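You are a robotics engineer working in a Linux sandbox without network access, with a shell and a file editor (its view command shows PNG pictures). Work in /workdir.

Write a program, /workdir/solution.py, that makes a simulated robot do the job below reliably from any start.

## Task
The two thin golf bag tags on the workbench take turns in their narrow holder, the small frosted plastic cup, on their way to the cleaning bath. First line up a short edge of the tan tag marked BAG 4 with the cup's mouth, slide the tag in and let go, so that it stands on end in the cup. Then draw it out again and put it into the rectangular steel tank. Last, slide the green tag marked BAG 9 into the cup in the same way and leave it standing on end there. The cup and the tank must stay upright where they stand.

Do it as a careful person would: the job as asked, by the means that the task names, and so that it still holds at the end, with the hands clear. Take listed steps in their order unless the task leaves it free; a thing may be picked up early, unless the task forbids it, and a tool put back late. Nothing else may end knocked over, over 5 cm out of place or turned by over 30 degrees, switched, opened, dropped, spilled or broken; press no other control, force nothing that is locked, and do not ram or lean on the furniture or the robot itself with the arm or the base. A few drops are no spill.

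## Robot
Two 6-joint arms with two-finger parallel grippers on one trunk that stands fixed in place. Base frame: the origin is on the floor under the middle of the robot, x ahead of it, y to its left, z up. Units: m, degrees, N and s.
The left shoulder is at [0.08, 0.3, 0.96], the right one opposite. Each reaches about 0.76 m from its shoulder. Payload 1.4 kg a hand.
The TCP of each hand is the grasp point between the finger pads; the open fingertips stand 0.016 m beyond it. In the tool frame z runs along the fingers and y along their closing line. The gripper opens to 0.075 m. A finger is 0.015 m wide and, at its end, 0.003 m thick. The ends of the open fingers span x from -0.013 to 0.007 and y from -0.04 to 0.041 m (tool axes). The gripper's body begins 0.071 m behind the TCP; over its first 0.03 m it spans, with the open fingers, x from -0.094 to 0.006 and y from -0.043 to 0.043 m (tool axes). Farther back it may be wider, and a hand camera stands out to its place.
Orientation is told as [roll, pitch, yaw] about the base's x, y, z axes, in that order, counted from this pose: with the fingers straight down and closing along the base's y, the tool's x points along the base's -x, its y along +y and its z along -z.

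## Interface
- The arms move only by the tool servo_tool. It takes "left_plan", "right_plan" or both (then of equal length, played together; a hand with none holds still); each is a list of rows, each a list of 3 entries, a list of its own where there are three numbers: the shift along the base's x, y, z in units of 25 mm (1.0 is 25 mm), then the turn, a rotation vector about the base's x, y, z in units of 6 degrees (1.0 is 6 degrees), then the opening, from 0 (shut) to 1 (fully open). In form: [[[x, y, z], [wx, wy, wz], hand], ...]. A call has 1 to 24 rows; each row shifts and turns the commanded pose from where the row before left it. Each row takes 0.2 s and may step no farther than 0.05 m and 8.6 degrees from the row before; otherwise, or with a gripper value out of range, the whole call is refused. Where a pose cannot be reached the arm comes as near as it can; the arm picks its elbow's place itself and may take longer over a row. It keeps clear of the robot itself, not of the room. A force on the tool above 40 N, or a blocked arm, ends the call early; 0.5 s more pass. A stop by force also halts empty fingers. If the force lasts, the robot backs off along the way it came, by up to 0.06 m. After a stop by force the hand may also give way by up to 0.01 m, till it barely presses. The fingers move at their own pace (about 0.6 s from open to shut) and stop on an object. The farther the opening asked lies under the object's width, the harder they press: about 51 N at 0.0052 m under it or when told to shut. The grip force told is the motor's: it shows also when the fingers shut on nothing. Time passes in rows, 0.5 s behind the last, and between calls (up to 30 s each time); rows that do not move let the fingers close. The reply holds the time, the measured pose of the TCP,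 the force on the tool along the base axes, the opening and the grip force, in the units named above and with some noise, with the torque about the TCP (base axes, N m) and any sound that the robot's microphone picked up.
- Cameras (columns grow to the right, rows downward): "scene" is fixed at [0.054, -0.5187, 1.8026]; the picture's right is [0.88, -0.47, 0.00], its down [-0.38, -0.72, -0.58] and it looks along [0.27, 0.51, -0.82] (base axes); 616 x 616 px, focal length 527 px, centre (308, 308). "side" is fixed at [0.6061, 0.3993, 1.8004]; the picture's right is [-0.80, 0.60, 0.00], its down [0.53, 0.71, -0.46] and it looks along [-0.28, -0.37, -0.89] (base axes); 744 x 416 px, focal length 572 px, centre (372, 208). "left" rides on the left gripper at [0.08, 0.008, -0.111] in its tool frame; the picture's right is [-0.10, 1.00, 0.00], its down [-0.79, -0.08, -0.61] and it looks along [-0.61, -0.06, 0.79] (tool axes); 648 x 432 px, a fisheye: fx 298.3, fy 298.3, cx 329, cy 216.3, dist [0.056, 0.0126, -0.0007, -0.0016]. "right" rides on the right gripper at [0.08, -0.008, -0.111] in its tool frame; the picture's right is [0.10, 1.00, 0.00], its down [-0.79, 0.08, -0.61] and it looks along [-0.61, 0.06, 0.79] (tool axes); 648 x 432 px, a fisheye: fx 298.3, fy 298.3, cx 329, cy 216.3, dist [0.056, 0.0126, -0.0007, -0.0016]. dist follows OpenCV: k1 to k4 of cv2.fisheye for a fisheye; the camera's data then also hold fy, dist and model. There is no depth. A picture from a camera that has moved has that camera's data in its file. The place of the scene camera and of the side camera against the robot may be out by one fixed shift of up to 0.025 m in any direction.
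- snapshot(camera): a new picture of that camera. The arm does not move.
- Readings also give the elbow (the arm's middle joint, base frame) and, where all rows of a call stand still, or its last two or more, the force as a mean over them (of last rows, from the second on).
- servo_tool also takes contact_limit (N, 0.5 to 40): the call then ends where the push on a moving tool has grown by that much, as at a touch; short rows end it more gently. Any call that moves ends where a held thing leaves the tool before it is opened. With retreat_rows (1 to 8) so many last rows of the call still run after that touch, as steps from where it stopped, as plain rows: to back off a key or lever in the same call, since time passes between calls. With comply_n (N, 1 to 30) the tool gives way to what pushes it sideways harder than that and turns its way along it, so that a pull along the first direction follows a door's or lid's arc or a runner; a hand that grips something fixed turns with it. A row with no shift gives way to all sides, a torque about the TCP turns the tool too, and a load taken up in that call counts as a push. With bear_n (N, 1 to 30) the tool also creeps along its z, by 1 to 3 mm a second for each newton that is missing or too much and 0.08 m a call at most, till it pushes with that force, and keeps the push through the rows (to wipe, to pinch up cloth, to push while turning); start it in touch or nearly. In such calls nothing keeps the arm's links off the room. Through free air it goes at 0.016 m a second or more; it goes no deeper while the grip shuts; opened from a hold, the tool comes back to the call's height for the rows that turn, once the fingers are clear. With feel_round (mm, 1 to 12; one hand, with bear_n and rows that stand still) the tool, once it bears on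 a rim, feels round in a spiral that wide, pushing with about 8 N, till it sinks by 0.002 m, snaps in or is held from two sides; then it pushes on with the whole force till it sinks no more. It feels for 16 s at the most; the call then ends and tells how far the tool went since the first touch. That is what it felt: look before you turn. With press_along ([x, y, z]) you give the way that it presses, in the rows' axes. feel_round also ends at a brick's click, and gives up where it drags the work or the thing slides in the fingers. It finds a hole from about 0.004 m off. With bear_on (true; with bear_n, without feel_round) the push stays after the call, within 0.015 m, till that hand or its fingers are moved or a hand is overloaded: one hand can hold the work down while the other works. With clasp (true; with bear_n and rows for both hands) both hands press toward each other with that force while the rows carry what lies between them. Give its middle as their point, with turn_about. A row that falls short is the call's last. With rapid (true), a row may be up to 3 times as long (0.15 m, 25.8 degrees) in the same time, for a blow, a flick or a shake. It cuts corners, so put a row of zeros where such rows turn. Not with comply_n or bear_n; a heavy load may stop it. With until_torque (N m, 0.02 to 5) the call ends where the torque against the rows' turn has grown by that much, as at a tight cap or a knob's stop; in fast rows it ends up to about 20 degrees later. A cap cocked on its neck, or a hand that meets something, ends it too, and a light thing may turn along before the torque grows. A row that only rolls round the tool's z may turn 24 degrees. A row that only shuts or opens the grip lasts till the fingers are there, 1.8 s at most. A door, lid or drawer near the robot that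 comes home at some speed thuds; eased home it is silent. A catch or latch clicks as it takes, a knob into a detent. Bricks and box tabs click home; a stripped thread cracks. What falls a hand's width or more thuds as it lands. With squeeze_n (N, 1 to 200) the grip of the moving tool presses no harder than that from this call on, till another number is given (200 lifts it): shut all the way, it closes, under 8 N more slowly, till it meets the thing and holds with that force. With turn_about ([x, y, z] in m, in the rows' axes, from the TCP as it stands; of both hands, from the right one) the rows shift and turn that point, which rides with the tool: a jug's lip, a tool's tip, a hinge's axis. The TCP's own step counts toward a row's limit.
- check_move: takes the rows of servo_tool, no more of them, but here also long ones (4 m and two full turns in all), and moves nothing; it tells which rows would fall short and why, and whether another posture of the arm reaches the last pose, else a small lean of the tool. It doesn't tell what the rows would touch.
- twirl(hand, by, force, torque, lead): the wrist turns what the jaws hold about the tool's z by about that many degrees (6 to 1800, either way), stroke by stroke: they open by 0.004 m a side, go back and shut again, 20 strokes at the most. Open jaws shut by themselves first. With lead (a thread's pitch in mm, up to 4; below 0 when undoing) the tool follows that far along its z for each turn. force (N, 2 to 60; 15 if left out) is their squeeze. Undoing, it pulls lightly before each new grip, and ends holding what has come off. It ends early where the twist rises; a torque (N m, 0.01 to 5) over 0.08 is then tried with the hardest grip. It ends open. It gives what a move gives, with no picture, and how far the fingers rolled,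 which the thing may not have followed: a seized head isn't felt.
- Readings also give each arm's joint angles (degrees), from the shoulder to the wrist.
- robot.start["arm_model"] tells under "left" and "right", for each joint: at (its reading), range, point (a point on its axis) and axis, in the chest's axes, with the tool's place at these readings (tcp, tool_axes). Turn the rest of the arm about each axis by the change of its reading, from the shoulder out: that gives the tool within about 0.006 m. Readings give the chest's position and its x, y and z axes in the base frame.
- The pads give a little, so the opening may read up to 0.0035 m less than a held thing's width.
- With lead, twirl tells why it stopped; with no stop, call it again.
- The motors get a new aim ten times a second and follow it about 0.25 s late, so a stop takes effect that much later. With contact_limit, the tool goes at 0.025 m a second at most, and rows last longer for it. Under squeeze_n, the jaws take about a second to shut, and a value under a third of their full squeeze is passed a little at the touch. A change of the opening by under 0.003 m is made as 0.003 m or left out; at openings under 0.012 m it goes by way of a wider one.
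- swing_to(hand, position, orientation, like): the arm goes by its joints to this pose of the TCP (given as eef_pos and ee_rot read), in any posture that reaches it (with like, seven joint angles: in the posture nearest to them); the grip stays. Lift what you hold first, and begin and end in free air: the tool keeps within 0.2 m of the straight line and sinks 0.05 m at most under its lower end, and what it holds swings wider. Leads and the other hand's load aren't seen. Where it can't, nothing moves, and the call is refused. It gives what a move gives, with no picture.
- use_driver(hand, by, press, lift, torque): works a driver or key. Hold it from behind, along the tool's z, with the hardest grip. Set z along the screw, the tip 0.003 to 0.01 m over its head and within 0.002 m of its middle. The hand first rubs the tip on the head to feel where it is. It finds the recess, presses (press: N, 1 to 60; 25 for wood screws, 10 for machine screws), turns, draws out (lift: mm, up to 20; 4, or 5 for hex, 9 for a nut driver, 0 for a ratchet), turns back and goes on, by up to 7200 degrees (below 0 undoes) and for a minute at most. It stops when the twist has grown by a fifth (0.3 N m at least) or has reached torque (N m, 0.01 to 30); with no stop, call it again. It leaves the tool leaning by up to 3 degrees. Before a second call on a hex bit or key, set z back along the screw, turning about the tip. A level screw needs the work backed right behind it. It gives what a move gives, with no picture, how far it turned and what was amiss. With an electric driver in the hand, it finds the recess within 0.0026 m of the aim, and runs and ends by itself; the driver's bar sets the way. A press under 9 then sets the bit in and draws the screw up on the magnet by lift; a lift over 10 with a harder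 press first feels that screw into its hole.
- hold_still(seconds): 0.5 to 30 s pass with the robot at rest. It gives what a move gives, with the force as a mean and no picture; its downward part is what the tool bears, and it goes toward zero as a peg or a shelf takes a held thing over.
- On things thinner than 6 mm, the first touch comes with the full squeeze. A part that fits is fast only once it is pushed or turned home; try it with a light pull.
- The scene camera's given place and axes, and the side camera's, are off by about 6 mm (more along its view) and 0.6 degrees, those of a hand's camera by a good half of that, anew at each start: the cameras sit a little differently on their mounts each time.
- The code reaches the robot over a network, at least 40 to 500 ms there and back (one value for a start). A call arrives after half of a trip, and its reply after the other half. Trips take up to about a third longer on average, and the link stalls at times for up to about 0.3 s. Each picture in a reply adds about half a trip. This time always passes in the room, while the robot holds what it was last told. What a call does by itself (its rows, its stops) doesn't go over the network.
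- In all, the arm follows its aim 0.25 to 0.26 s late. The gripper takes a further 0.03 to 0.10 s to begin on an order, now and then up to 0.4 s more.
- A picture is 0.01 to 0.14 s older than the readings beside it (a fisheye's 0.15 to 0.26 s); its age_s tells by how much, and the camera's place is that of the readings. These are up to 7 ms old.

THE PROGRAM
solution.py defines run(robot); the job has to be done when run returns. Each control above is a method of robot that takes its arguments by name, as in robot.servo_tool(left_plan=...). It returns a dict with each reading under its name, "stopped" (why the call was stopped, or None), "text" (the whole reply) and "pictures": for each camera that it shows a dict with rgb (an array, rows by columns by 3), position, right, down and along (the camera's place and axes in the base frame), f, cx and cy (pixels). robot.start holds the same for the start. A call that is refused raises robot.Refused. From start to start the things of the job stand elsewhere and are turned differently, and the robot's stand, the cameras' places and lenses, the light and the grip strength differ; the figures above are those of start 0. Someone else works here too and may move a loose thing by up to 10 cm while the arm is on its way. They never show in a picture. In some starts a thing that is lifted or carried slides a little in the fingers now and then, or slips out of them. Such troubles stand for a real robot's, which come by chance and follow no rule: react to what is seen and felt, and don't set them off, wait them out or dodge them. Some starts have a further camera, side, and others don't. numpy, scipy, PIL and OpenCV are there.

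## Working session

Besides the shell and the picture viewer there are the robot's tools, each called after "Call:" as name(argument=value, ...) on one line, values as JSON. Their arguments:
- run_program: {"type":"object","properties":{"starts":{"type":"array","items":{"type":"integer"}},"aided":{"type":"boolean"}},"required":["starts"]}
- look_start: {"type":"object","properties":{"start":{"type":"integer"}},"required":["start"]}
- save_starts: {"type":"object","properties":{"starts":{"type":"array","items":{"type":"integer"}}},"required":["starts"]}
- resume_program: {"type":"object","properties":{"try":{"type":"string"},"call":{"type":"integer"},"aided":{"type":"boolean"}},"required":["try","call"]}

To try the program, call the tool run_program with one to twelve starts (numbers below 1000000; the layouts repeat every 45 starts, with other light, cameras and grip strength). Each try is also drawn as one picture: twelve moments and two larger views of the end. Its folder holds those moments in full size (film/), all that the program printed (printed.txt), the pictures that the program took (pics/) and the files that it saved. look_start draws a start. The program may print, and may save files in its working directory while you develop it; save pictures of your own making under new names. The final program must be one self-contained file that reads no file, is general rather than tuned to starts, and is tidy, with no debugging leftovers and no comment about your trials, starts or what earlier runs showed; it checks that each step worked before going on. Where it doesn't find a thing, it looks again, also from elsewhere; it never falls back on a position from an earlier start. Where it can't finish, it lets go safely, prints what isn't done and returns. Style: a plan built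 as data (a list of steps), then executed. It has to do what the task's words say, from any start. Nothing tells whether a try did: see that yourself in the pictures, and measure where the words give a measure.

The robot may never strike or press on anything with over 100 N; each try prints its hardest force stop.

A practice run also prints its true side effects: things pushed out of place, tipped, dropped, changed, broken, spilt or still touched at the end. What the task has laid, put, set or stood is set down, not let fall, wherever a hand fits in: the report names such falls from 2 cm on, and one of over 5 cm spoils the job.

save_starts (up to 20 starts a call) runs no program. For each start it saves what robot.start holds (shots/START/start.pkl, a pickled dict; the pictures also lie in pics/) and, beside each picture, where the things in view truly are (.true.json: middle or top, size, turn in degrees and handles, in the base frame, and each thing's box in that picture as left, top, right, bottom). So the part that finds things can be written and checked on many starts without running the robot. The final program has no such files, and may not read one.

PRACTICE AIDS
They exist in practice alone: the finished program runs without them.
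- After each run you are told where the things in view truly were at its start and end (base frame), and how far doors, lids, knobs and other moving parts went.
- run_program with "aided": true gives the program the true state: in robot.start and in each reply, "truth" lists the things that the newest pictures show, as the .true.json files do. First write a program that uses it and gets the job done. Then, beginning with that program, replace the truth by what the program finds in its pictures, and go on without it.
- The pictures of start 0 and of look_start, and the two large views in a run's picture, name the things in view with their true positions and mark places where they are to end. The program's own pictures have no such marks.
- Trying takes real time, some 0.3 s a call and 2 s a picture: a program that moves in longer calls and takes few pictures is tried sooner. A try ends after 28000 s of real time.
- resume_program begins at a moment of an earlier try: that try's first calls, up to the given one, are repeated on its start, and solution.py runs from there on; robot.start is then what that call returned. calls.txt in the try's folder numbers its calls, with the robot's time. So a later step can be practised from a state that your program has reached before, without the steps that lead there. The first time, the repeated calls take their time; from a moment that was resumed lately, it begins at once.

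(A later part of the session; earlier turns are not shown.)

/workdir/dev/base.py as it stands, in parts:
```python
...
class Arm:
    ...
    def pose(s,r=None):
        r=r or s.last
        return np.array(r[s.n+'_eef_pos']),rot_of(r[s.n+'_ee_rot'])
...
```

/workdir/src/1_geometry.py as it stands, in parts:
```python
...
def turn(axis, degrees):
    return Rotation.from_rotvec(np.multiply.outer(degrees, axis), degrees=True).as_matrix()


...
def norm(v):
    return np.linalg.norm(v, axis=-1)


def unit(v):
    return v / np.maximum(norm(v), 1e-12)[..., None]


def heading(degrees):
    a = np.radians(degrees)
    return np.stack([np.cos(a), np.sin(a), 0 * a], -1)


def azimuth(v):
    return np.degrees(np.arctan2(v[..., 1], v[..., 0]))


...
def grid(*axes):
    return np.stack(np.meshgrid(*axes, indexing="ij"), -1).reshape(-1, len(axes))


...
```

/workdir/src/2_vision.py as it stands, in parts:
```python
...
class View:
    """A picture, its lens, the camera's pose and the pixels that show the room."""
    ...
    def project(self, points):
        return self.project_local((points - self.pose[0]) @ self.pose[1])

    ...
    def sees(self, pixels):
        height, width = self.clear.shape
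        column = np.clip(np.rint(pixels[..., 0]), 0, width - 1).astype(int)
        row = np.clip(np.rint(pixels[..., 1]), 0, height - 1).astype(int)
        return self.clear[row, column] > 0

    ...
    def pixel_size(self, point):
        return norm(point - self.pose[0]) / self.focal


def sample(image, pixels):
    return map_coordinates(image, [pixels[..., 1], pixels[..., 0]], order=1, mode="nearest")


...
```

View /workdir/dev/v.png

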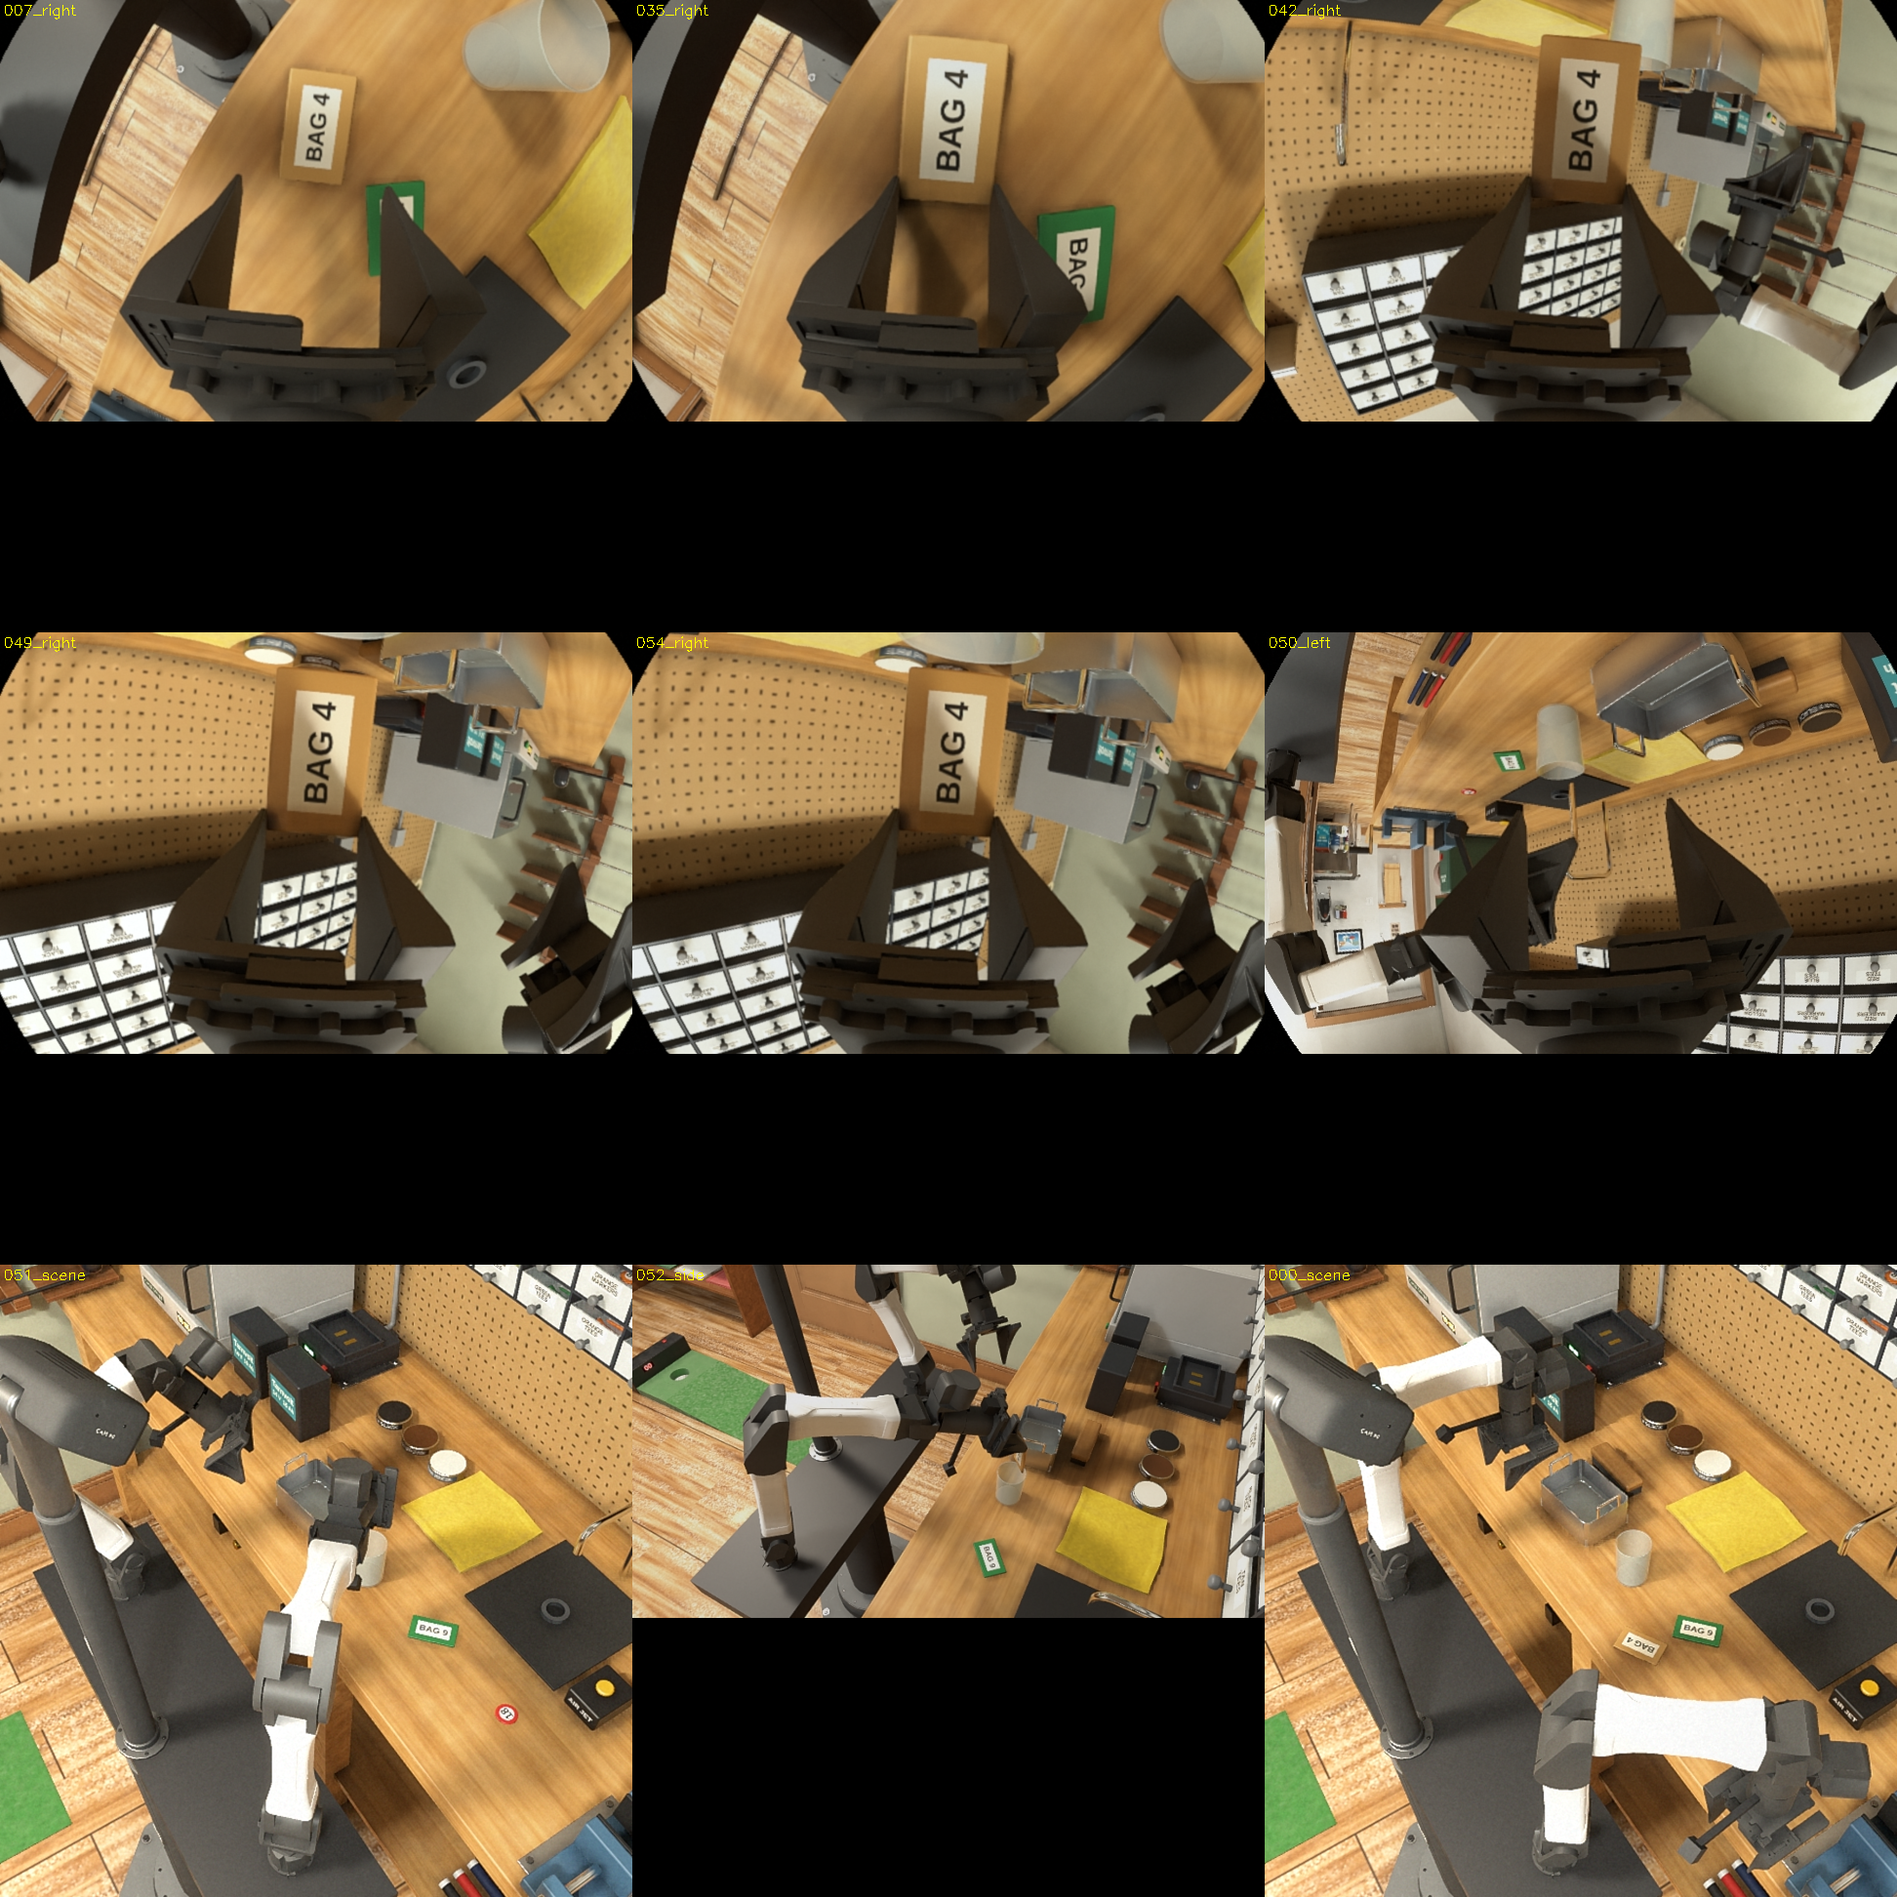

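```bash
cd /workdir; cat > dev/pre.py <<'E'
import pickle,time,json,glob,sys,os
for f in sorted(glob.glob('/workdir/src/*.py')): exec(compile(open(f).read(),f,'exec'))
np.set_printoptions(precision=3,suppress=True,linewidth=200)
def truth_of(s):
    st=pickle.load(open(f'/workdir/shots/{s}/start.pkl','rb'));T={'other':{}}
    for f in sorted(glob.glob(f'/workdir/shots/{s}/pics/*.true.json')):
        th=json.load(open(f))['things']
        for t in th:
            if t['name']=='bag tag' and 'scene' in f:
                l,tp,r,b=t['box'];im=st['pictures']['scene']['rgb'][max(tp,0):b,max(l,0):r].astype(int)
                g=((im[...,1]>im[...,0]+15)).mean()
                T['green' if g>.05 else 'tan']=(np.array(t['centre']),t['yaw'])
            elif t['name']=='dosing cup': T['cup']=(np.array(t['top']),0)
            elif t['name']=='ultrasonic pot': T['tank']=(np.array(t['top']),t['yaw'])
            elif 'centre' in t and t['name'] not in('bag tag','clear dosing cup','lift-out tank of the ultrasonic bath'): T['other'][t['name']+str(t['centre'][1])]=t
    return st,T
def save_tiles(ims,n,out='/workdir/dev/v.png'):
    ims=[np.clip(i,0,255).astype(np.uint8) for i in ims];ims=[np.dstack([i]*3) if i.ndim==2 else i for i in ims]
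    H=max(i.shape[0] for i in ims);W=max(i.shape[1] for i in ims);ims=[np.pad(i,((0,H-i.shape[0]),(0,W-i.shape[1]),(0,0))) for i in ims]
    while len(ims)%n: ims.append(ims[0]*0)
    cv2.imwrite(out,np.vstack([np.hstack(ims[i:i+n]) for i in range(0,len(ims),n)])[:,:,::-1])
def crop(img,c,r,k):
    M=np.array([[1/k,0,c[0]-r+.5/k-.5],[0,1/k,c[1]-r+.5/k-.5]])
    return cv2.warpAffine(np.ascontiguousarray(img),M,(int(2*r*k),int(2*r*k)),flags=cv2.INTER_CUBIC|cv2.WARP_INVERSE_MAP)
def overlay(view,items,k=2,gamma=1):
    im=cv2.resize((255*(view.picture['rgb']/255.)**gamma).astype(np.uint8),None,fx=k,fy=k,interpolation=cv2.INTER_CUBIC)
    for pts,col in items:
        for u in view.project(np.asarray(pts).reshape(-1,3)):
            if abs(u).max()<5000: cv2.circle(im,tuple(((u+.5)*k-.5).round().astype(int)),1,col,-1)
    return im
E
cat > dev/t13.py <<'E'
exec(open('dev/pre.py').read())
ims=[]
for s in (2,7,13,19,24,35):
    st,T=truth_of(s)
    for c in('scene','side'):
        v=View(st['pictures'][c]);u=v.project((T['cup'][0]+T['tank'][0])/2-.04*Z)
        ims+=[crop(v.picture['rgb'],u,80,2),crop(v.veil*2+60,u,80,2),crop(v.grey*2.2+255,u,80,2)]
save_tiles(ims,6)
E
python3 dev/t13.py
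```

```text
(no output)
```

View /workdir/dev/v.png

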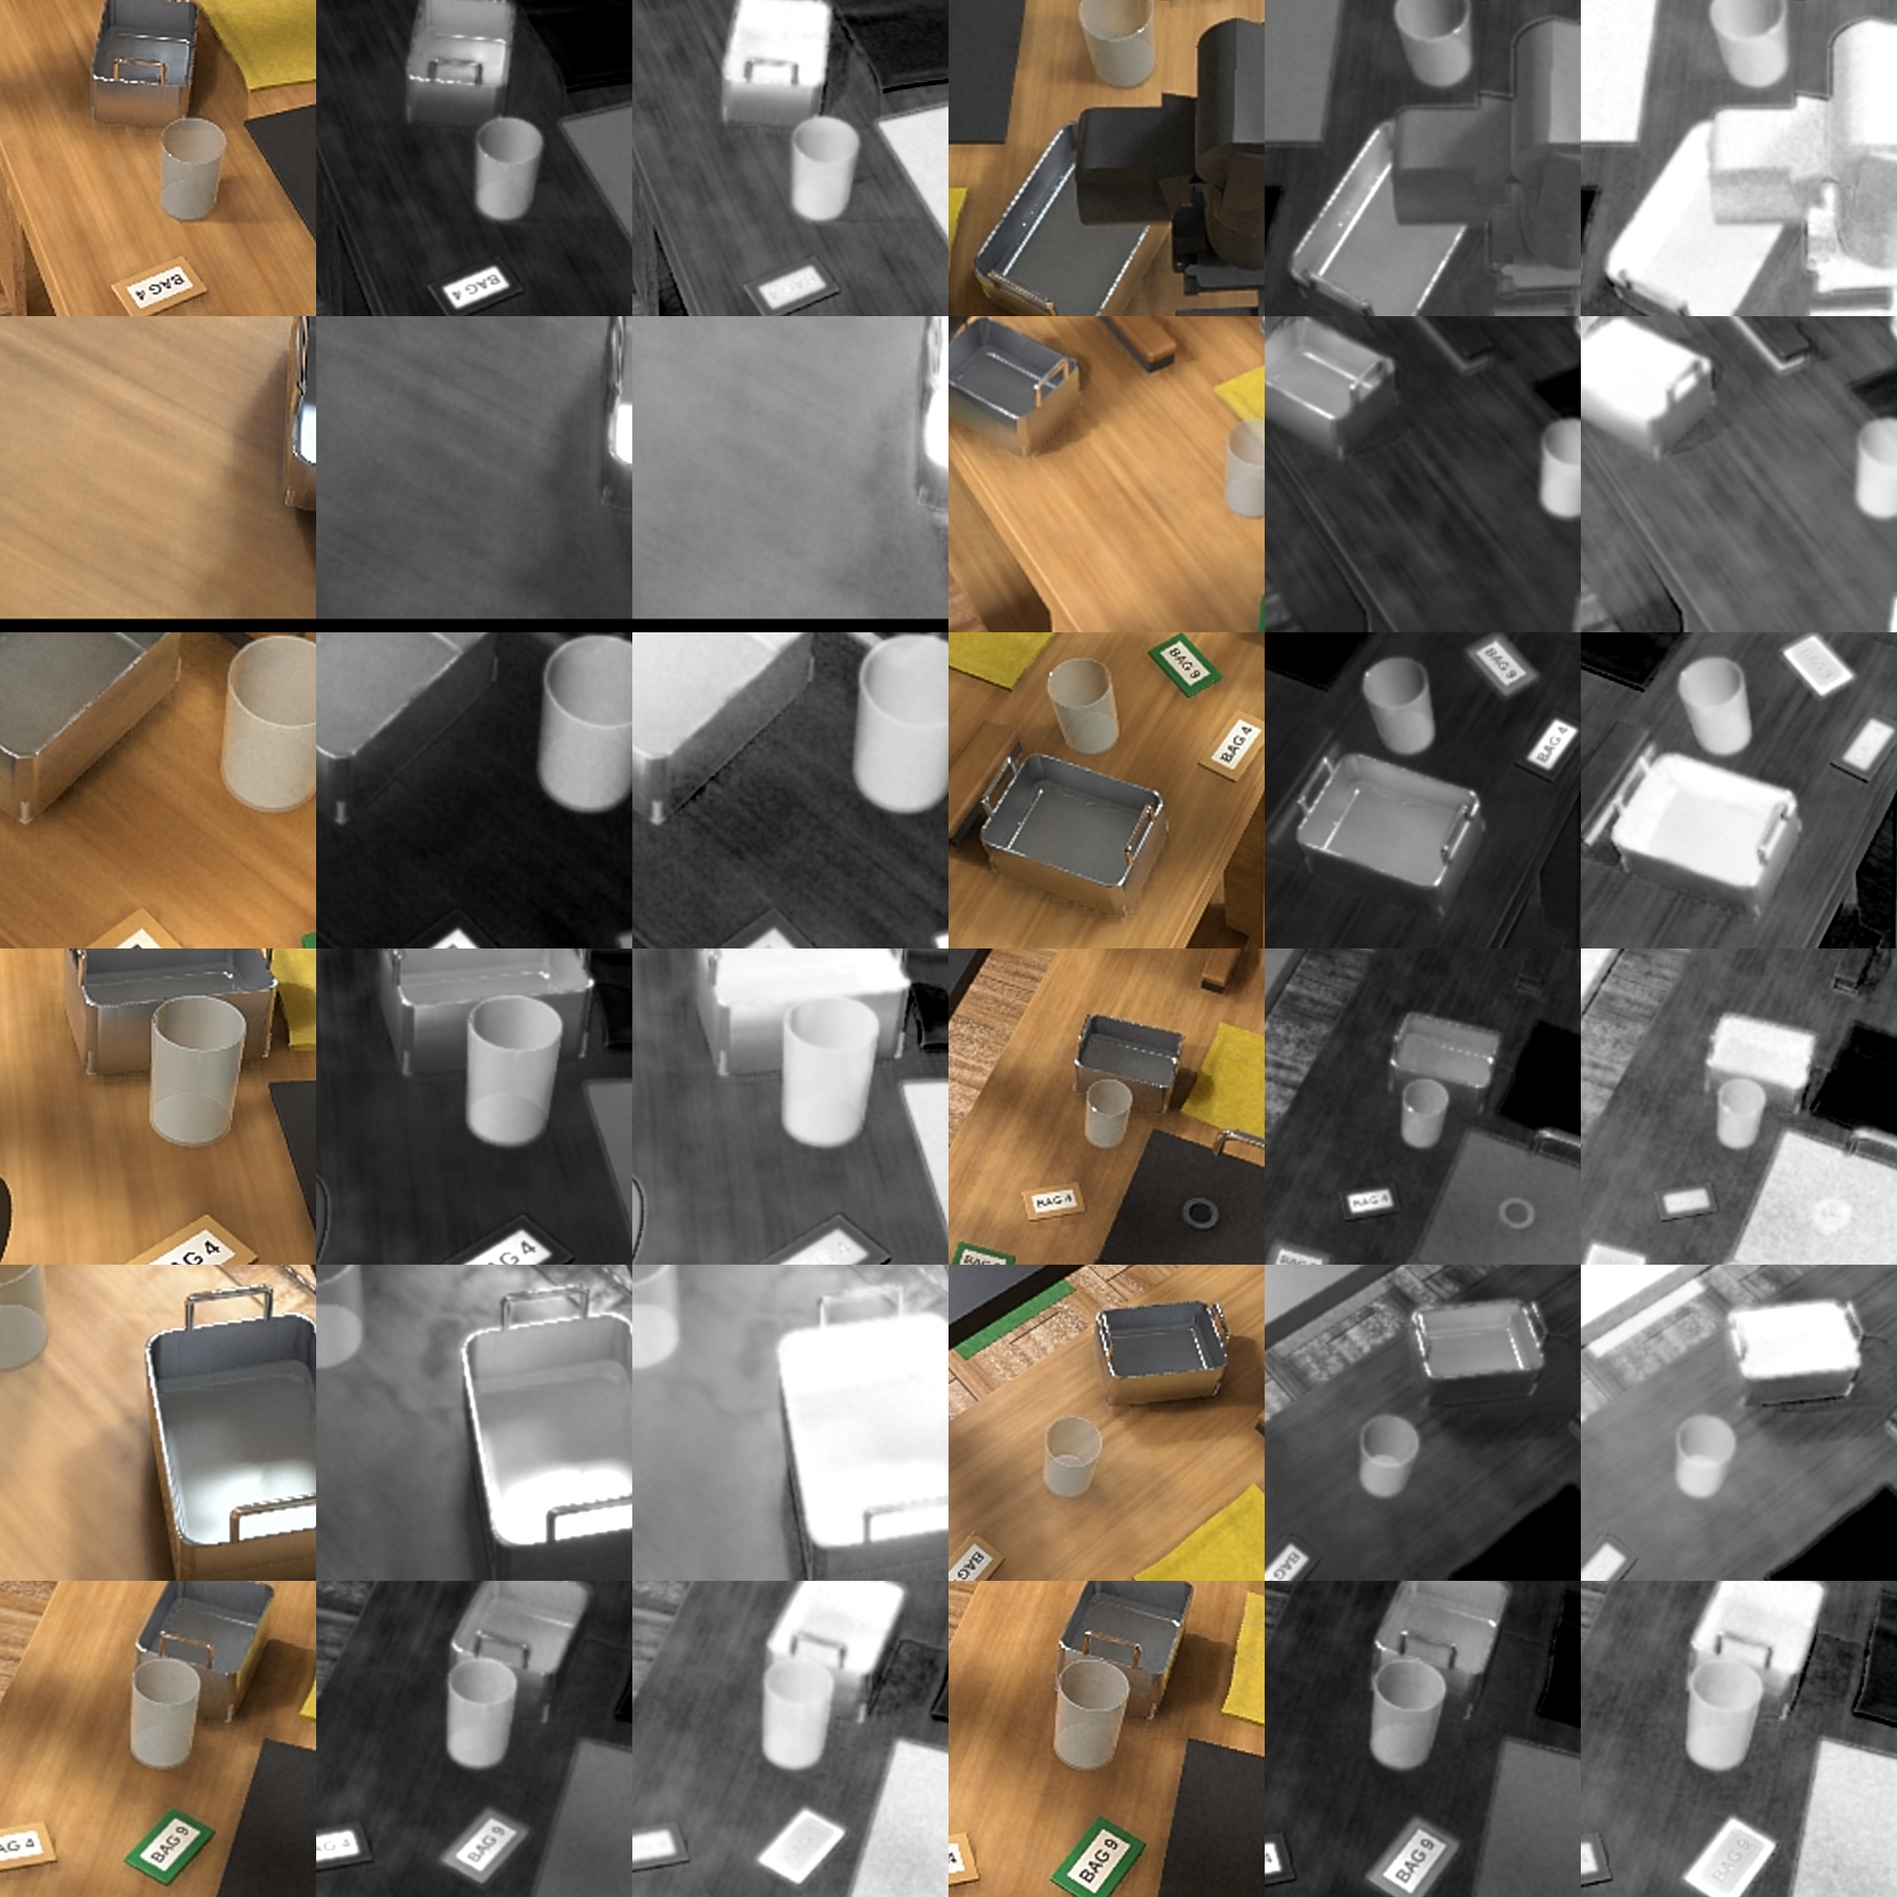

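```bash
cd /workdir; cat > dev/t14.py <<'E'
exec(open('dev/pre.py').read())
def box_loop(length,width,z,corner,counts):
    a,b=length/2,width/2
    xs=np.linspace(corner-a,a-corner,counts[0]);ys=np.linspace(corner-b,b-corner,counts[1])
    return np.vstack([grid(xs,[-b],[z]),grid([a],ys,[z]),grid(xs[::-1],[b],[z]),grid([-a],ys[::-1],[z])])
def cup_loops(eye,feet):
    facing=azimuth(eye-feet)[:,None]
    graze=np.degrees(np.arccos(np.minimum(CUP_RIM/norm((eye-feet)[:,:2]),.9)))[:,None]
    near=facing+graze*np.linspace(-.8,.8,8);far=facing+180+(180-graze)*np.linspace(-.85,.85,10)
    h=np.linspace(.1,.9,5)[:,None];r=CUP_FOOT+h*(CUP_RIM-CUP_FOOT)
    up=r*heading(facing+graze)+h*CUP_HEIGHT*Z;down=(r*heading(facing-graze)+h*CUP_HEIGHT*Z)[:,::-1]
    return feet[:,None]+np.concatenate([CUP_FOOT*heading(near),up,CUP_RIM*heading(far)+CUP_HEIGHT*Z,down],1)
def stand_out(view,image,loops,gap,cap):
    pixels=view.project(loops)
    normals=unit((np.roll(pixels,-1,-2)-np.roll(pixels,1,-2))[...,::-1]*[1,-1])
    normals*=np.sign(np.sum(normals*(pixels-pixels.mean(-2,keepdims=True)),-1))[...,None]
    step=normals*np.maximum(gap/view.pixel_size(loops),1.3)[...,None]
    a,b=pixels-step,pixels+step
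    seen=view.sees(a)&view.sees(b)
    return np.clip((sample(image,a)-sample(image,b))/cap,-1,1)*seen,seen
def peaks(score,pts,n=3,r=.04):
    out=[];score=score.copy()
    for _ in range(n):
        k=score.argmax();out.append((k,score[k]));score[norm(pts-pts[k])<r]=-9
    return out
def area(step): return grid(np.arange(.24,.76,step),np.arange(-.66,.56,step),[BENCH])
def cups(v):
    feet=area(.005);u=v.project(feet+.045*Z);feet=feet[v.sees(u)&(sample(v.veil,u)>25)]
    c,seen=stand_out(v,v.veil,cup_loops(v.pose[0],feet),.0045,25);sc=c.sum(1)/np.maximum(seen.sum(1),.8*c.shape[1])
    return [(feet[k],s) for k,s in peaks(sc,feet)]
def rects(v,img,pts,loop,yaws,gap,cap,n=3):
    S=[]
    for y in yaws:
        c,seen=stand_out(v,img,pts[:,None]+loop@turn(Z,y).T,gap,cap);S.append(c.sum(1)/np.maximum(seen.sum(1),.8*c.shape[1]))
    S=np.array(S);return [(pts[k],s,yaws[S[:,k].argmax()]) for k,s in peaks(S.max(0),pts,n)]
def tanks(v):
    p=area(.008);ok=np.ones(len(p),bool)
    for d in grid([-.025,.025],[-.025,.025],[TANK_HEIGHT]):
        u=v.project(p+d);ok&=v.sees(u)&(sample(v.grey,u)>-35)&(sample(v.blue,u)>35)
    p=p[ok]
    return rects(v,v.grey,p,box_loop(TANK_LENGTH,TANK_WIDTH,TANK_HEIGHT,.014,(9,7)),np.arange(0,180,6.),.007,20) if len(p) else []
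def labels(v):
    p=area(.003);u=v.project(p+.005*Z);k=cv2.dilate(v.veil,np.ones((7,7)));p=p[v.sees(u)&(sample(k,u)>60)&(sample(gaussian_filter(v.veil,2),u)>35)]
    return rects(v,v.veil,p,box_loop(LABEL_LENGTH,LABEL_WIDTH,TAG_THICK,.004,(8,4)),np.arange(0,180,10.),.003,25,4) if len(p) else []
for s in range(int(sys.argv[1]),int(sys.argv[2])):
    st,T=truth_of(s)
    for c in('scene','side'):
        v=View(st['pictures'][c]);out=f'{s} {c:5}'
        for nm,fn,keys in(('cup',cups,['cup']),('tank',tanks,['tank']),('lab',labels,['tan','green'])):
            t=time.time();r=fn(v);out+=f' | {nm} {time.time()-t:.1f}s'
            for x in r:
                d=min([norm(x[0][:2]-T[k][0][:2]) for k in keys if k in T]+[9]);out+=f' {x[1]:.2f}'+('*' if d<.04 else ' ')
        print(out,flush=True)
E
(python3 dev/t14.py 0 22 > dev/o1.txt & python3 dev/t14.py 22 45 > dev/o2.txt; wait); cat dev/o1.txt dev/o2.txt
```

```text
0 scene | cup 0.1s 1.00* 0.62  0.55  | tank 0.3s 0.98* 0.67* 0.63  | lab 1.2s 1.00* 1.00* 0.81  0.75 
0 side  | cup 0.0s 0.45  0.44  0.38  | tank 0.0s 0.39  -9.00  -9.00  | lab 0.0s 1.00* -9.00* -9.00* -9.00*
1 scene | cup 0.1s 1.00* 0.58  0.57  | tank 0.3s 0.99* 0.74  0.72  | lab 1.2s 1.00* 1.00* 0.86  0.77 
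1 side  | cup 0.0s 0.94* 0.56  0.55  | tank 0.1s 1.00* 0.70* 0.64  | lab 0.2s 1.00* 1.00* 0.60  0.43 
2 scene | cup 0.0s 0.98* 0.69  0.56  | tank 0.3s 1.00* 0.63* 0.56  | lab 0.8s 1.00* 1.00* 0.72  0.63 
2 side  | cup 0.1s 0.90* 0.58  0.56  | tank 0.2s 0.64  0.64  0.60* | lab 0.5s 1.00* 1.00* 0.90  0.87 
3 scene | cup 0.0s 0.77* 0.54  0.52  | tank 0.0s 0.95* 0.66  0.45  | lab 0.4s 1.00* 1.00* 0.76  0.60 
3 side  | cup 0.0s 0.88* 0.60  0.53  | tank 0.1s 1.00* 0.69  0.52  | lab 0.2s 1.00* 0.98* 0.59  0.57 
4 scene | cup 0.0s 0.67* 0.54  0.52  | tank 0.1s 1.00* 0.56  0.53  | lab 0.6s 1.00* 1.00* 0.64  0.63 
4 side  | cup 0.1s 0.98* 0.60  0.52  | tank 0.3s 0.94* 0.70* 0.67  | lab 1.5s 1.00* 1.00* 0.86  0.84 
5 scene | cup 0.0s 0.52  0.45  0.44  | tank 0.1s 0.98* 0.77  0.56  | lab 0.3s 1.00* 1.00* 0.89  0.67 
5 side  | cup 0.0s 0.98* 0.47  0.45  | tank 0.1s 0.91* 0.57  0.55* | lab 0.2s 1.00* 1.00* 0.67  0.67 
6 scene | cup 0.1s 0.99* 0.53  0.50  | tank 0.3s 0.94* 0.60  0.57  | lab 1.4s 1.00* 1.00* 0.71  0.70 
6 side  | cup 0.0s 0.99* 0.59  0.53  | tank 0.1s 1.00* 0.64  0.55  | lab 0.2s 1.00* 1.00* 0.57  0.50 
7 scene | cup 0.0s 0.58  0.52* 0.51  | tank 0.1s 0.92* 0.48  0.44* | lab 0.5s 1.00* 0.98* 0.96  0.71 
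7 side  | cup 0.0s 0.99* 0.55  0.48  | tank 0.1s 0.94* 0.69  0.64  | lab 0.6s 1.00* 1.00* 0.75  0.72 
8 scene | cup 0.0s 0.99* 0.61  0.56  | tank 0.1s 1.00* 0.66  0.59  | lab 0.5s 1.00* 1.00* 0.70  0.69 
8 side  | cup 0.0s 0.50  0.49  0.47* | tank 0.1s 0.97* 0.59  0.55  | lab 0.2s 1.00* 0.65  0.62  0.61 
9 scene | cup 0.1s 1.00* 0.54  0.50  | tank 0.3s 0.97* 0.73* 0.55  | lab 1.0s 1.00* 1.00* 0.70  0.68 
9 side  | cup 0.1s 0.74* 0.49  0.47  | tank 0.2s 1.00* 0.70  0.56  | lab 0.4s 1.00* 0.98* 0.97  0.74 
10 scene | cup 0.0s 0.47  0.43  0.40* | tank 0.1s 1.00* 0.77  0.47* | lab 0.2s 1.00* 0.99* 0.62  0.59 
10 side  | cup 0.1s 0.99* 0.45  0.44  | tank 0.4s 0.80* 0.62  0.57  | lab 0.7s 1.00* 1.00* 0.76  0.74 
11 scene | cup 0.1s 0.94* 0.52  0.50  | tank 0.1s 1.00* 0.73  0.64  | lab 0.6s 1.00* 1.00* 0.78  0.70 
11 side  | cup 0.0s 0.96* 0.54  0.48  | tank 0.2s 0.93  0.65* 0.61  | lab 0.4s 1.00* 1.00* 0.61  0.61 
12 scene | cup 0.1s 1.00* 0.60  0.54  | tank 0.3s 0.97* 0.61  0.58  | lab 1.2s 1.00* 0.84  0.83  0.77*
12 side  | cup 0.0s 0.98* 0.57  0.52  | tank 0.1s 1.00* 0.66  0.66  | lab 0.2s 1.00* 1.00* 0.58  0.40 
13 scene | cup 0.0s 1.00* 0.62  0.50  | tank 0.3s 0.98* 0.65  0.65  | lab 0.5s 1.00* 1.00* 0.64  0.63 
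13 side  | cup 0.0s 0.96* 0.61  0.54  | tank 0.3s 0.97* 0.78  0.74  | lab 0.5s 1.00* 1.00* 0.75  0.75 
14 scene | cup 0.0s 0.56  0.53  0.44  | tank 0.1s 0.91  0.77  0.65  | lab 0.2s 1.00  0.81  0.71  0.57 
14 side  | cup 0.0s 1.00* 0.56  0.52  | tank 0.1s 0.90* 0.66  0.63  | lab 0.3s 1.00* 1.00* 0.59  0.57 
15 scene | cup 0.0s 0.81* 0.53* 0.51  | tank 0.2s 0.86* 0.65  0.58  | lab 0.4s 1.00* 0.95* 0.85  0.77 
15 side  | cup 0.0s 0.95* 0.50  0.47  | tank 0.2s 1.00* 0.58  0.53  | lab 0.3s 1.00* 1.00* 0.70  0.67 
16 scene | cup 0.1s 0.95* 0.51  0.49  | tank 0.2s 1.00* 0.67  0.67  | lab 0.5s 1.00* 1.00* 0.63  0.63 
16 side  | cup 0.1s 1.00* 0.59  0.50  | tank 0.5s 0.99* 0.65  0.61  | lab 1.7s 1.00* 1.00* 0.81  0.80 
17 scene | cup 0.1s 0.68  0.49  0.47  | tank 0.1s 1.00  0.69  0.68* | lab 0.4s 1.00* 1.00* 0.95  0.90 
17 side  | cup 0.1s 0.95* 0.48  0.47  | tank 0.2s 0.89* 0.60  0.57  | lab 0.8s 1.00* 1.00* 0.94  0.88 
18 scene | cup 0.0s 0.93* 0.58  0.52  | tank 0.2s 1.00* 0.70  0.68  | lab 0.2s 1.00* 0.99* 0.72  0.56 
18 side  | cup 0.0s 0.99* 0.59  0.54  | tank 0.3s 0.95* 0.60* 0.60  | lab 0.7s 1.00* 0.83  0.80  0.73 
19 scene | cup 0.1s 0.83* 0.51  0.47  | tank 0.4s 0.95* 0.59  0.58  | lab 0.4s 1.00* 1.00* 0.62  0.61 
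19 side  | cup 0.0s 0.93* 0.62  0.62  | tank 0.2s 1.00* 0.63  0.63  | lab 0.5s 1.00* 0.99* 0.77  0.74 
20 scene | cup 0.1s 1.00* 0.64  0.61  | tank 0.3s 0.98* 0.82  0.71  | lab 1.4s 1.00* 1.00* 0.74  0.71 
20 side  | cup 0.0s 0.98* 0.59  0.56  | tank 0.4s 1.00* 0.83  0.72  | lab 0.5s 1.00* 1.00* 0.85  0.81 
21 scene | cup 0.1s 0.99* 0.57  0.54  | tank 0.3s 0.85* 0.71  0.65  | lab 0.6s 1.00* 1.00* 0.80  0.65 
21 side  | cup 0.0s 0.98* 0.58  0.53  | tank 0.1s 0.99* 0.71  0.58  | lab 0.5s 1.00* 1.00* 0.75  0.69 
22 scene | cup 0.0s 0.92* 0.50  0.49  | tank 0.1s 0.95* 0.67  0.66  | lab 0.3s 1.00* 1.00* 0.97  0.85 
22 side  | cup 0.0s 0.97* 0.55  0.55  | tank 0.3s 0.94* 0.64  0.62  | lab 0.9s 1.00* 1.00* 0.86  0.79 
23 scene | cup 0.0s 0.96* 0.61  0.52  | tank 0.1s 1.00* 0.59  0.54  | lab 0.4s 1.00* 1.00* 0.69  0.66 
23 side  | cup 0.0s 0.71* 0.47  0.47  | tank 0.1s 1.00* 0.74  0.56  | lab 0.3s 1.00* 1.00* 0.73  0.72 
24 scene | cup 0.1s 0.93* 0.48  0.42  | tank 0.1s 1.00* 0.73  0.63  | lab 1.0s 1.00* 1.00* 0.84  0.83 
24 side  | cup 0.1s 0.86* 0.55  0.51  | tank 0.1s 1.00* 0.66  0.62  | lab 0.9s 1.00* 1.00* 0.85  0.83 
25 scene | cup 0.0s 0.47  0.46* 0.45  | tank 0.1s 0.92* 0.56* 0.27  | lab 0.4s 1.00* 0.99* 0.86  0.65 
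25 side  | cup 0.1s 0.92* 0.57  0.53  | tank 0.1s 1.00* 0.66  0.56  | lab 0.4s 1.00* 0.99* 0.96  0.63 
26 scene | cup 0.1s 0.71  0.65* 0.49  | tank 0.1s 0.91* 0.60  0.54* | lab 0.4s 1.00* 1.00* 0.69  0.67 
26 side  | cup 0.1s 1.00* 0.62  0.62  | tank 0.3s 0.96* 0.73  0.71  | lab 1.0s 1.00* 0.91* 0.88  0.84 
27 scene | cup 0.1s 1.00* 0.59  0.47  | tank 0.3s 0.96* 0.57  0.57  | lab 1.3s 1.00* 0.99* 0.70  0.68 
27 side  | cup 0.0s 0.94* 0.59  0.59  | tank 0.2s 0.99* 0.66  0.62  | lab 0.4s 1.00* 1.00* 0.63  0.62 
28 scene | cup 0.0s 0.72* 0.55  0.43  | tank 0.1s 0.76* 0.70  0.52  | lab 0.3s 1.00* 1.00* 0.91  0.80 
28 side  | cup 0.0s 0.99* 0.55  0.55  | tank 0.3s 0.99* 0.67* 0.65  | lab 1.0s 1.00* 1.00* 0.79  0.75 
29 scene | cup 0.1s 0.65  0.61  0.60* | tank 0.1s 0.97* 0.53  0.52  | lab 0.6s 1.00* 1.00* 0.92  0.67 
29 side  | cup 0.0s 0.97* 0.69  0.58  | tank 0.2s 0.99* 0.89  0.55  | lab 0.3s 1.00* 1.00* 0.80  0.66 
30 scene | cup 0.0s 0.92* 0.49  0.46  | tank 0.3s 0.98* 0.57  0.56  | lab 0.2s 1.00* 1.00* 0.70  0.68 
30 side  | cup 0.0s 0.84* 0.61  0.55  | tank 0.3s 1.00* 0.76  0.75  | lab 0.3s 1.00* 0.92  0.86  0.67 
31 scene | cup 0.0s 0.99* 0.48  0.46  | tank 0.2s 0.90* 0.67  0.67* | lab 0.6s 1.00* 0.96* 0.83  0.68 
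31 side  | cup 0.1s 0.98* 0.59  0.54  | tank 0.4s 0.79  0.76  0.74* | lab 1.5s 1.00* 1.00* 0.73  0.69 
32 scene | cup 0.0s 0.97* 0.53  0.50  | tank 0.1s 1.00* 0.63  0.54* | lab 0.4s 1.00* 1.00* 0.71  0.58 
32 side  | cup 0.0s 0.96* 0.57  0.56  | tank 0.2s 1.00* 0.55* 0.55  | lab 0.2s 1.00* 1.00* 0.61  0.61 
33 scene | cup 0.1s 0.60  0.55  0.49  | tank 0.2s 0.98* 0.52  0.50  | lab 0.8s 1.00* 1.00* 0.88  0.85 
33 side  | cup 0.1s 1.00* 0.66  0.63  | tank 0.6s 0.99* 0.68  0.62* | lab 2.3s 1.00* 1.00* 0.83  0.80 
34 scene | cup 0.0s 0.54  0.51  0.47  | tank 0.1s 0.99* 0.71  0.63  | lab 0.2s 1.00* 1.00* 0.87  0.85 
34 side  | cup 0.0s 0.99* 0.52  0.52  | tank 0.2s 1.00* 0.61  0.56  | lab 0.6s 1.00* 0.78  0.67  0.65*
35 scene | cup 0.0s 0.94* 0.61  0.55  | tank 0.3s 0.90* 0.73  0.62  | lab 0.9s 1.00* 1.00* 0.87  0.81 
35 side  | cup 0.0s 0.87* 0.62  0.46  | tank 0.2s 0.89* 0.65  0.63* | lab 0.2s 1.00* 1.00* 0.64  0.62 
36 scene | cup 0.0s 0.68  0.68* 0.47  | tank 0.1s 1.00* 0.74  0.55  | lab 0.3s 1.00* 1.00* 0.62  0.59 
36 side  | cup 0.0s 0.90* 0.60  0.55  | tank 0.2s 1.00* 0.56  0.54  | lab 0.2s 1.00* 1.00* 0.64  0.61 
37 scene | cup 0.0s 0.95* 0.45  0.45  | tank 0.2s 1.00  0.55  0.51  | lab 0.6s 1.00* 1.00* 0.71  0.67 
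37 side  | cup 0.1s 0.98* 0.67  0.59  | tank 0.3s 1.00* 0.67  0.67  | lab 1.3s 1.00* 1.00* 0.88  0.79 
38 scene | cup 0.0s 0.47  0.46  0.37  | tank 0.1s 0.97* 0.69  0.47  | lab 0.2s 1.00* 0.96  0.61  0.59 
38 side  | cup 0.0s 0.94* 0.54  0.49  | tank 0.2s 0.99* 0.74* 0.70  | lab 0.3s 1.00* 0.98* 0.92  0.68 
39 scene | cup 0.0s 0.99* 0.57  0.54  | tank 0.1s 1.00* 0.63  0.58  | lab 0.2s 1.00* 1.00* 0.70  0.57 
39 side  | cup 0.1s 0.99* 0.64  0.53  | tank 0.4s 0.95* 0.70  0.63  | lab 1.5s 1.00* 0.99* 0.77  0.76 
40 scene | cup 0.1s 0.61* 0.55  0.49  | tank 0.1s 0.99* 0.73  0.55  | lab 0.6s 1.00* 1.00* 0.97  0.91 
40 side  | cup 0.1s 0.95* 0.64  0.47  | tank 0.1s 1.00* 0.72  0.61  | lab 0.2s 1.00* 0.99* 0.55  0.53 
41 scene | cup 0.0s 0.99* 0.56  0.53  | tank 0.3s 0.95* 0.69  0.61  | lab 0.7s 1.00* 1.00* 0.68  0.65 
41 side  | cup 0.1s 0.98* 0.65  0.54  | tank 0.3s 0.94* 0.73  0.67  | lab 0.8s 1.00* 1.00* 0.72  0.70 
42 scene | cup 0.0s 1.00* 0.56  0.49  | tank 0.2s 1.00* 0.64  0.58  | lab 0.3s 1.00* 1.00* 0.79  0.74 
42 side  | cup 0.0s 0.88* 0.55  0.53  | tank 0.1s 0.63  0.63  0.62  | lab 0.2s 1.00* 0.99* 0.89  0.87 
43 scene | cup 0.0s 0.91* 0.68  0.57  | tank 0.1s 0.97* 0.59  0.58  | lab 0.6s 1.00* 0.99* 0.87  0.80 
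43 side  | cup 0.0s 0.92* 0.52  0.47  | tank 0.1s 1.00* 0.78  0.61  | lab 0.3s 1.00* 0.88* 0.70  0.64 
44 scene | cup 0.0s 0.94* 0.53  0.51  | tank 0.1s 1.00* 0.67  0.66  | lab 0.3s 1.00* 1.00* 0.59  0.53 
44 side  | cup 0.1s 0.58  0.45  0.44  | tank 0.1s 1.00* 0.55  0.55  | lab 0.5s 1.00* 1.00* 0.90  0.86 
```

```bash
cd /workdir; cat > dev/t15.py <<'E'
exec(open('dev/pre.py').read())
ims=[]
for s,c in [(4,'scene'),(5,'scene'),(7,'scene'),(10,'scene'),(14,'scene'),(17,'scene'),(25,'scene'),(26,'scene'),(28,'scene'),(29,'scene'),(33,'scene'),(34,'scene'),(36,'scene'),(38,'scene'),(40,'scene'),(37,'scene')]:
    st,T=truth_of(s);v=View(st['pictures'][c])
    im=overlay(v,[(T['cup'][0]+CUP_RIM*heading(np.arange(0,360,10.)),(255,0,0)),(T['cup'][0]-.09*Z+CUP_RIM*heading(np.arange(0,360,10.)),(255,0,0))],1)
    print(s,v.pose[0],v.focal,v.red.shape,v.dist)
    k=480/max(im.shape);im=cv2.resize(im,None,fx=k,fy=k,interpolation=cv2.INTER_AREA);cv2.putText(im,str(s),(3,20),0,.7,(0,255,255),2);ims.append(im)
save_tiles(ims,4)
E
python3 dev/t15.py
```

```text
4 [0.645 0.29  1.785] 686.6 (616, 616) None
5 [0.641 1.001 1.864] 846.2 (616, 616) None
7 [0.777 0.3   1.777] 839.1 (616, 616) None
10 [0.761 0.578 1.538] 803.7 (616, 616) None
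14 [0.71  0.895 1.839] 846.2 (616, 616) None
17 [0.792 0.824 1.704] 846.2 (616, 616) None
25 [0.757 0.198 1.743] 817.7 (616, 616) None
26 [0.743 0.334 1.8  ] 621.9 (616, 616) None
28 [0.694 0.548 2.028] 846.2 (616, 616) None
29 [0.732 0.225 1.796] 598.9 (616, 616) None
33 [0.766 0.33  1.853] 713.8 (616, 616) None
34 [0.539 0.522 1.686] 728.3 (616, 616) None
36 [0.635 0.743 1.969] 846.2 (616, 616) None
38 [0.615 0.564 1.66 ] 757.3 (616, 616) None
40 [0.729 0.538 1.597] 846.2 (616, 616) None
37 [ 0.53  -0.616  1.755] 687.0 (616, 616) None
```

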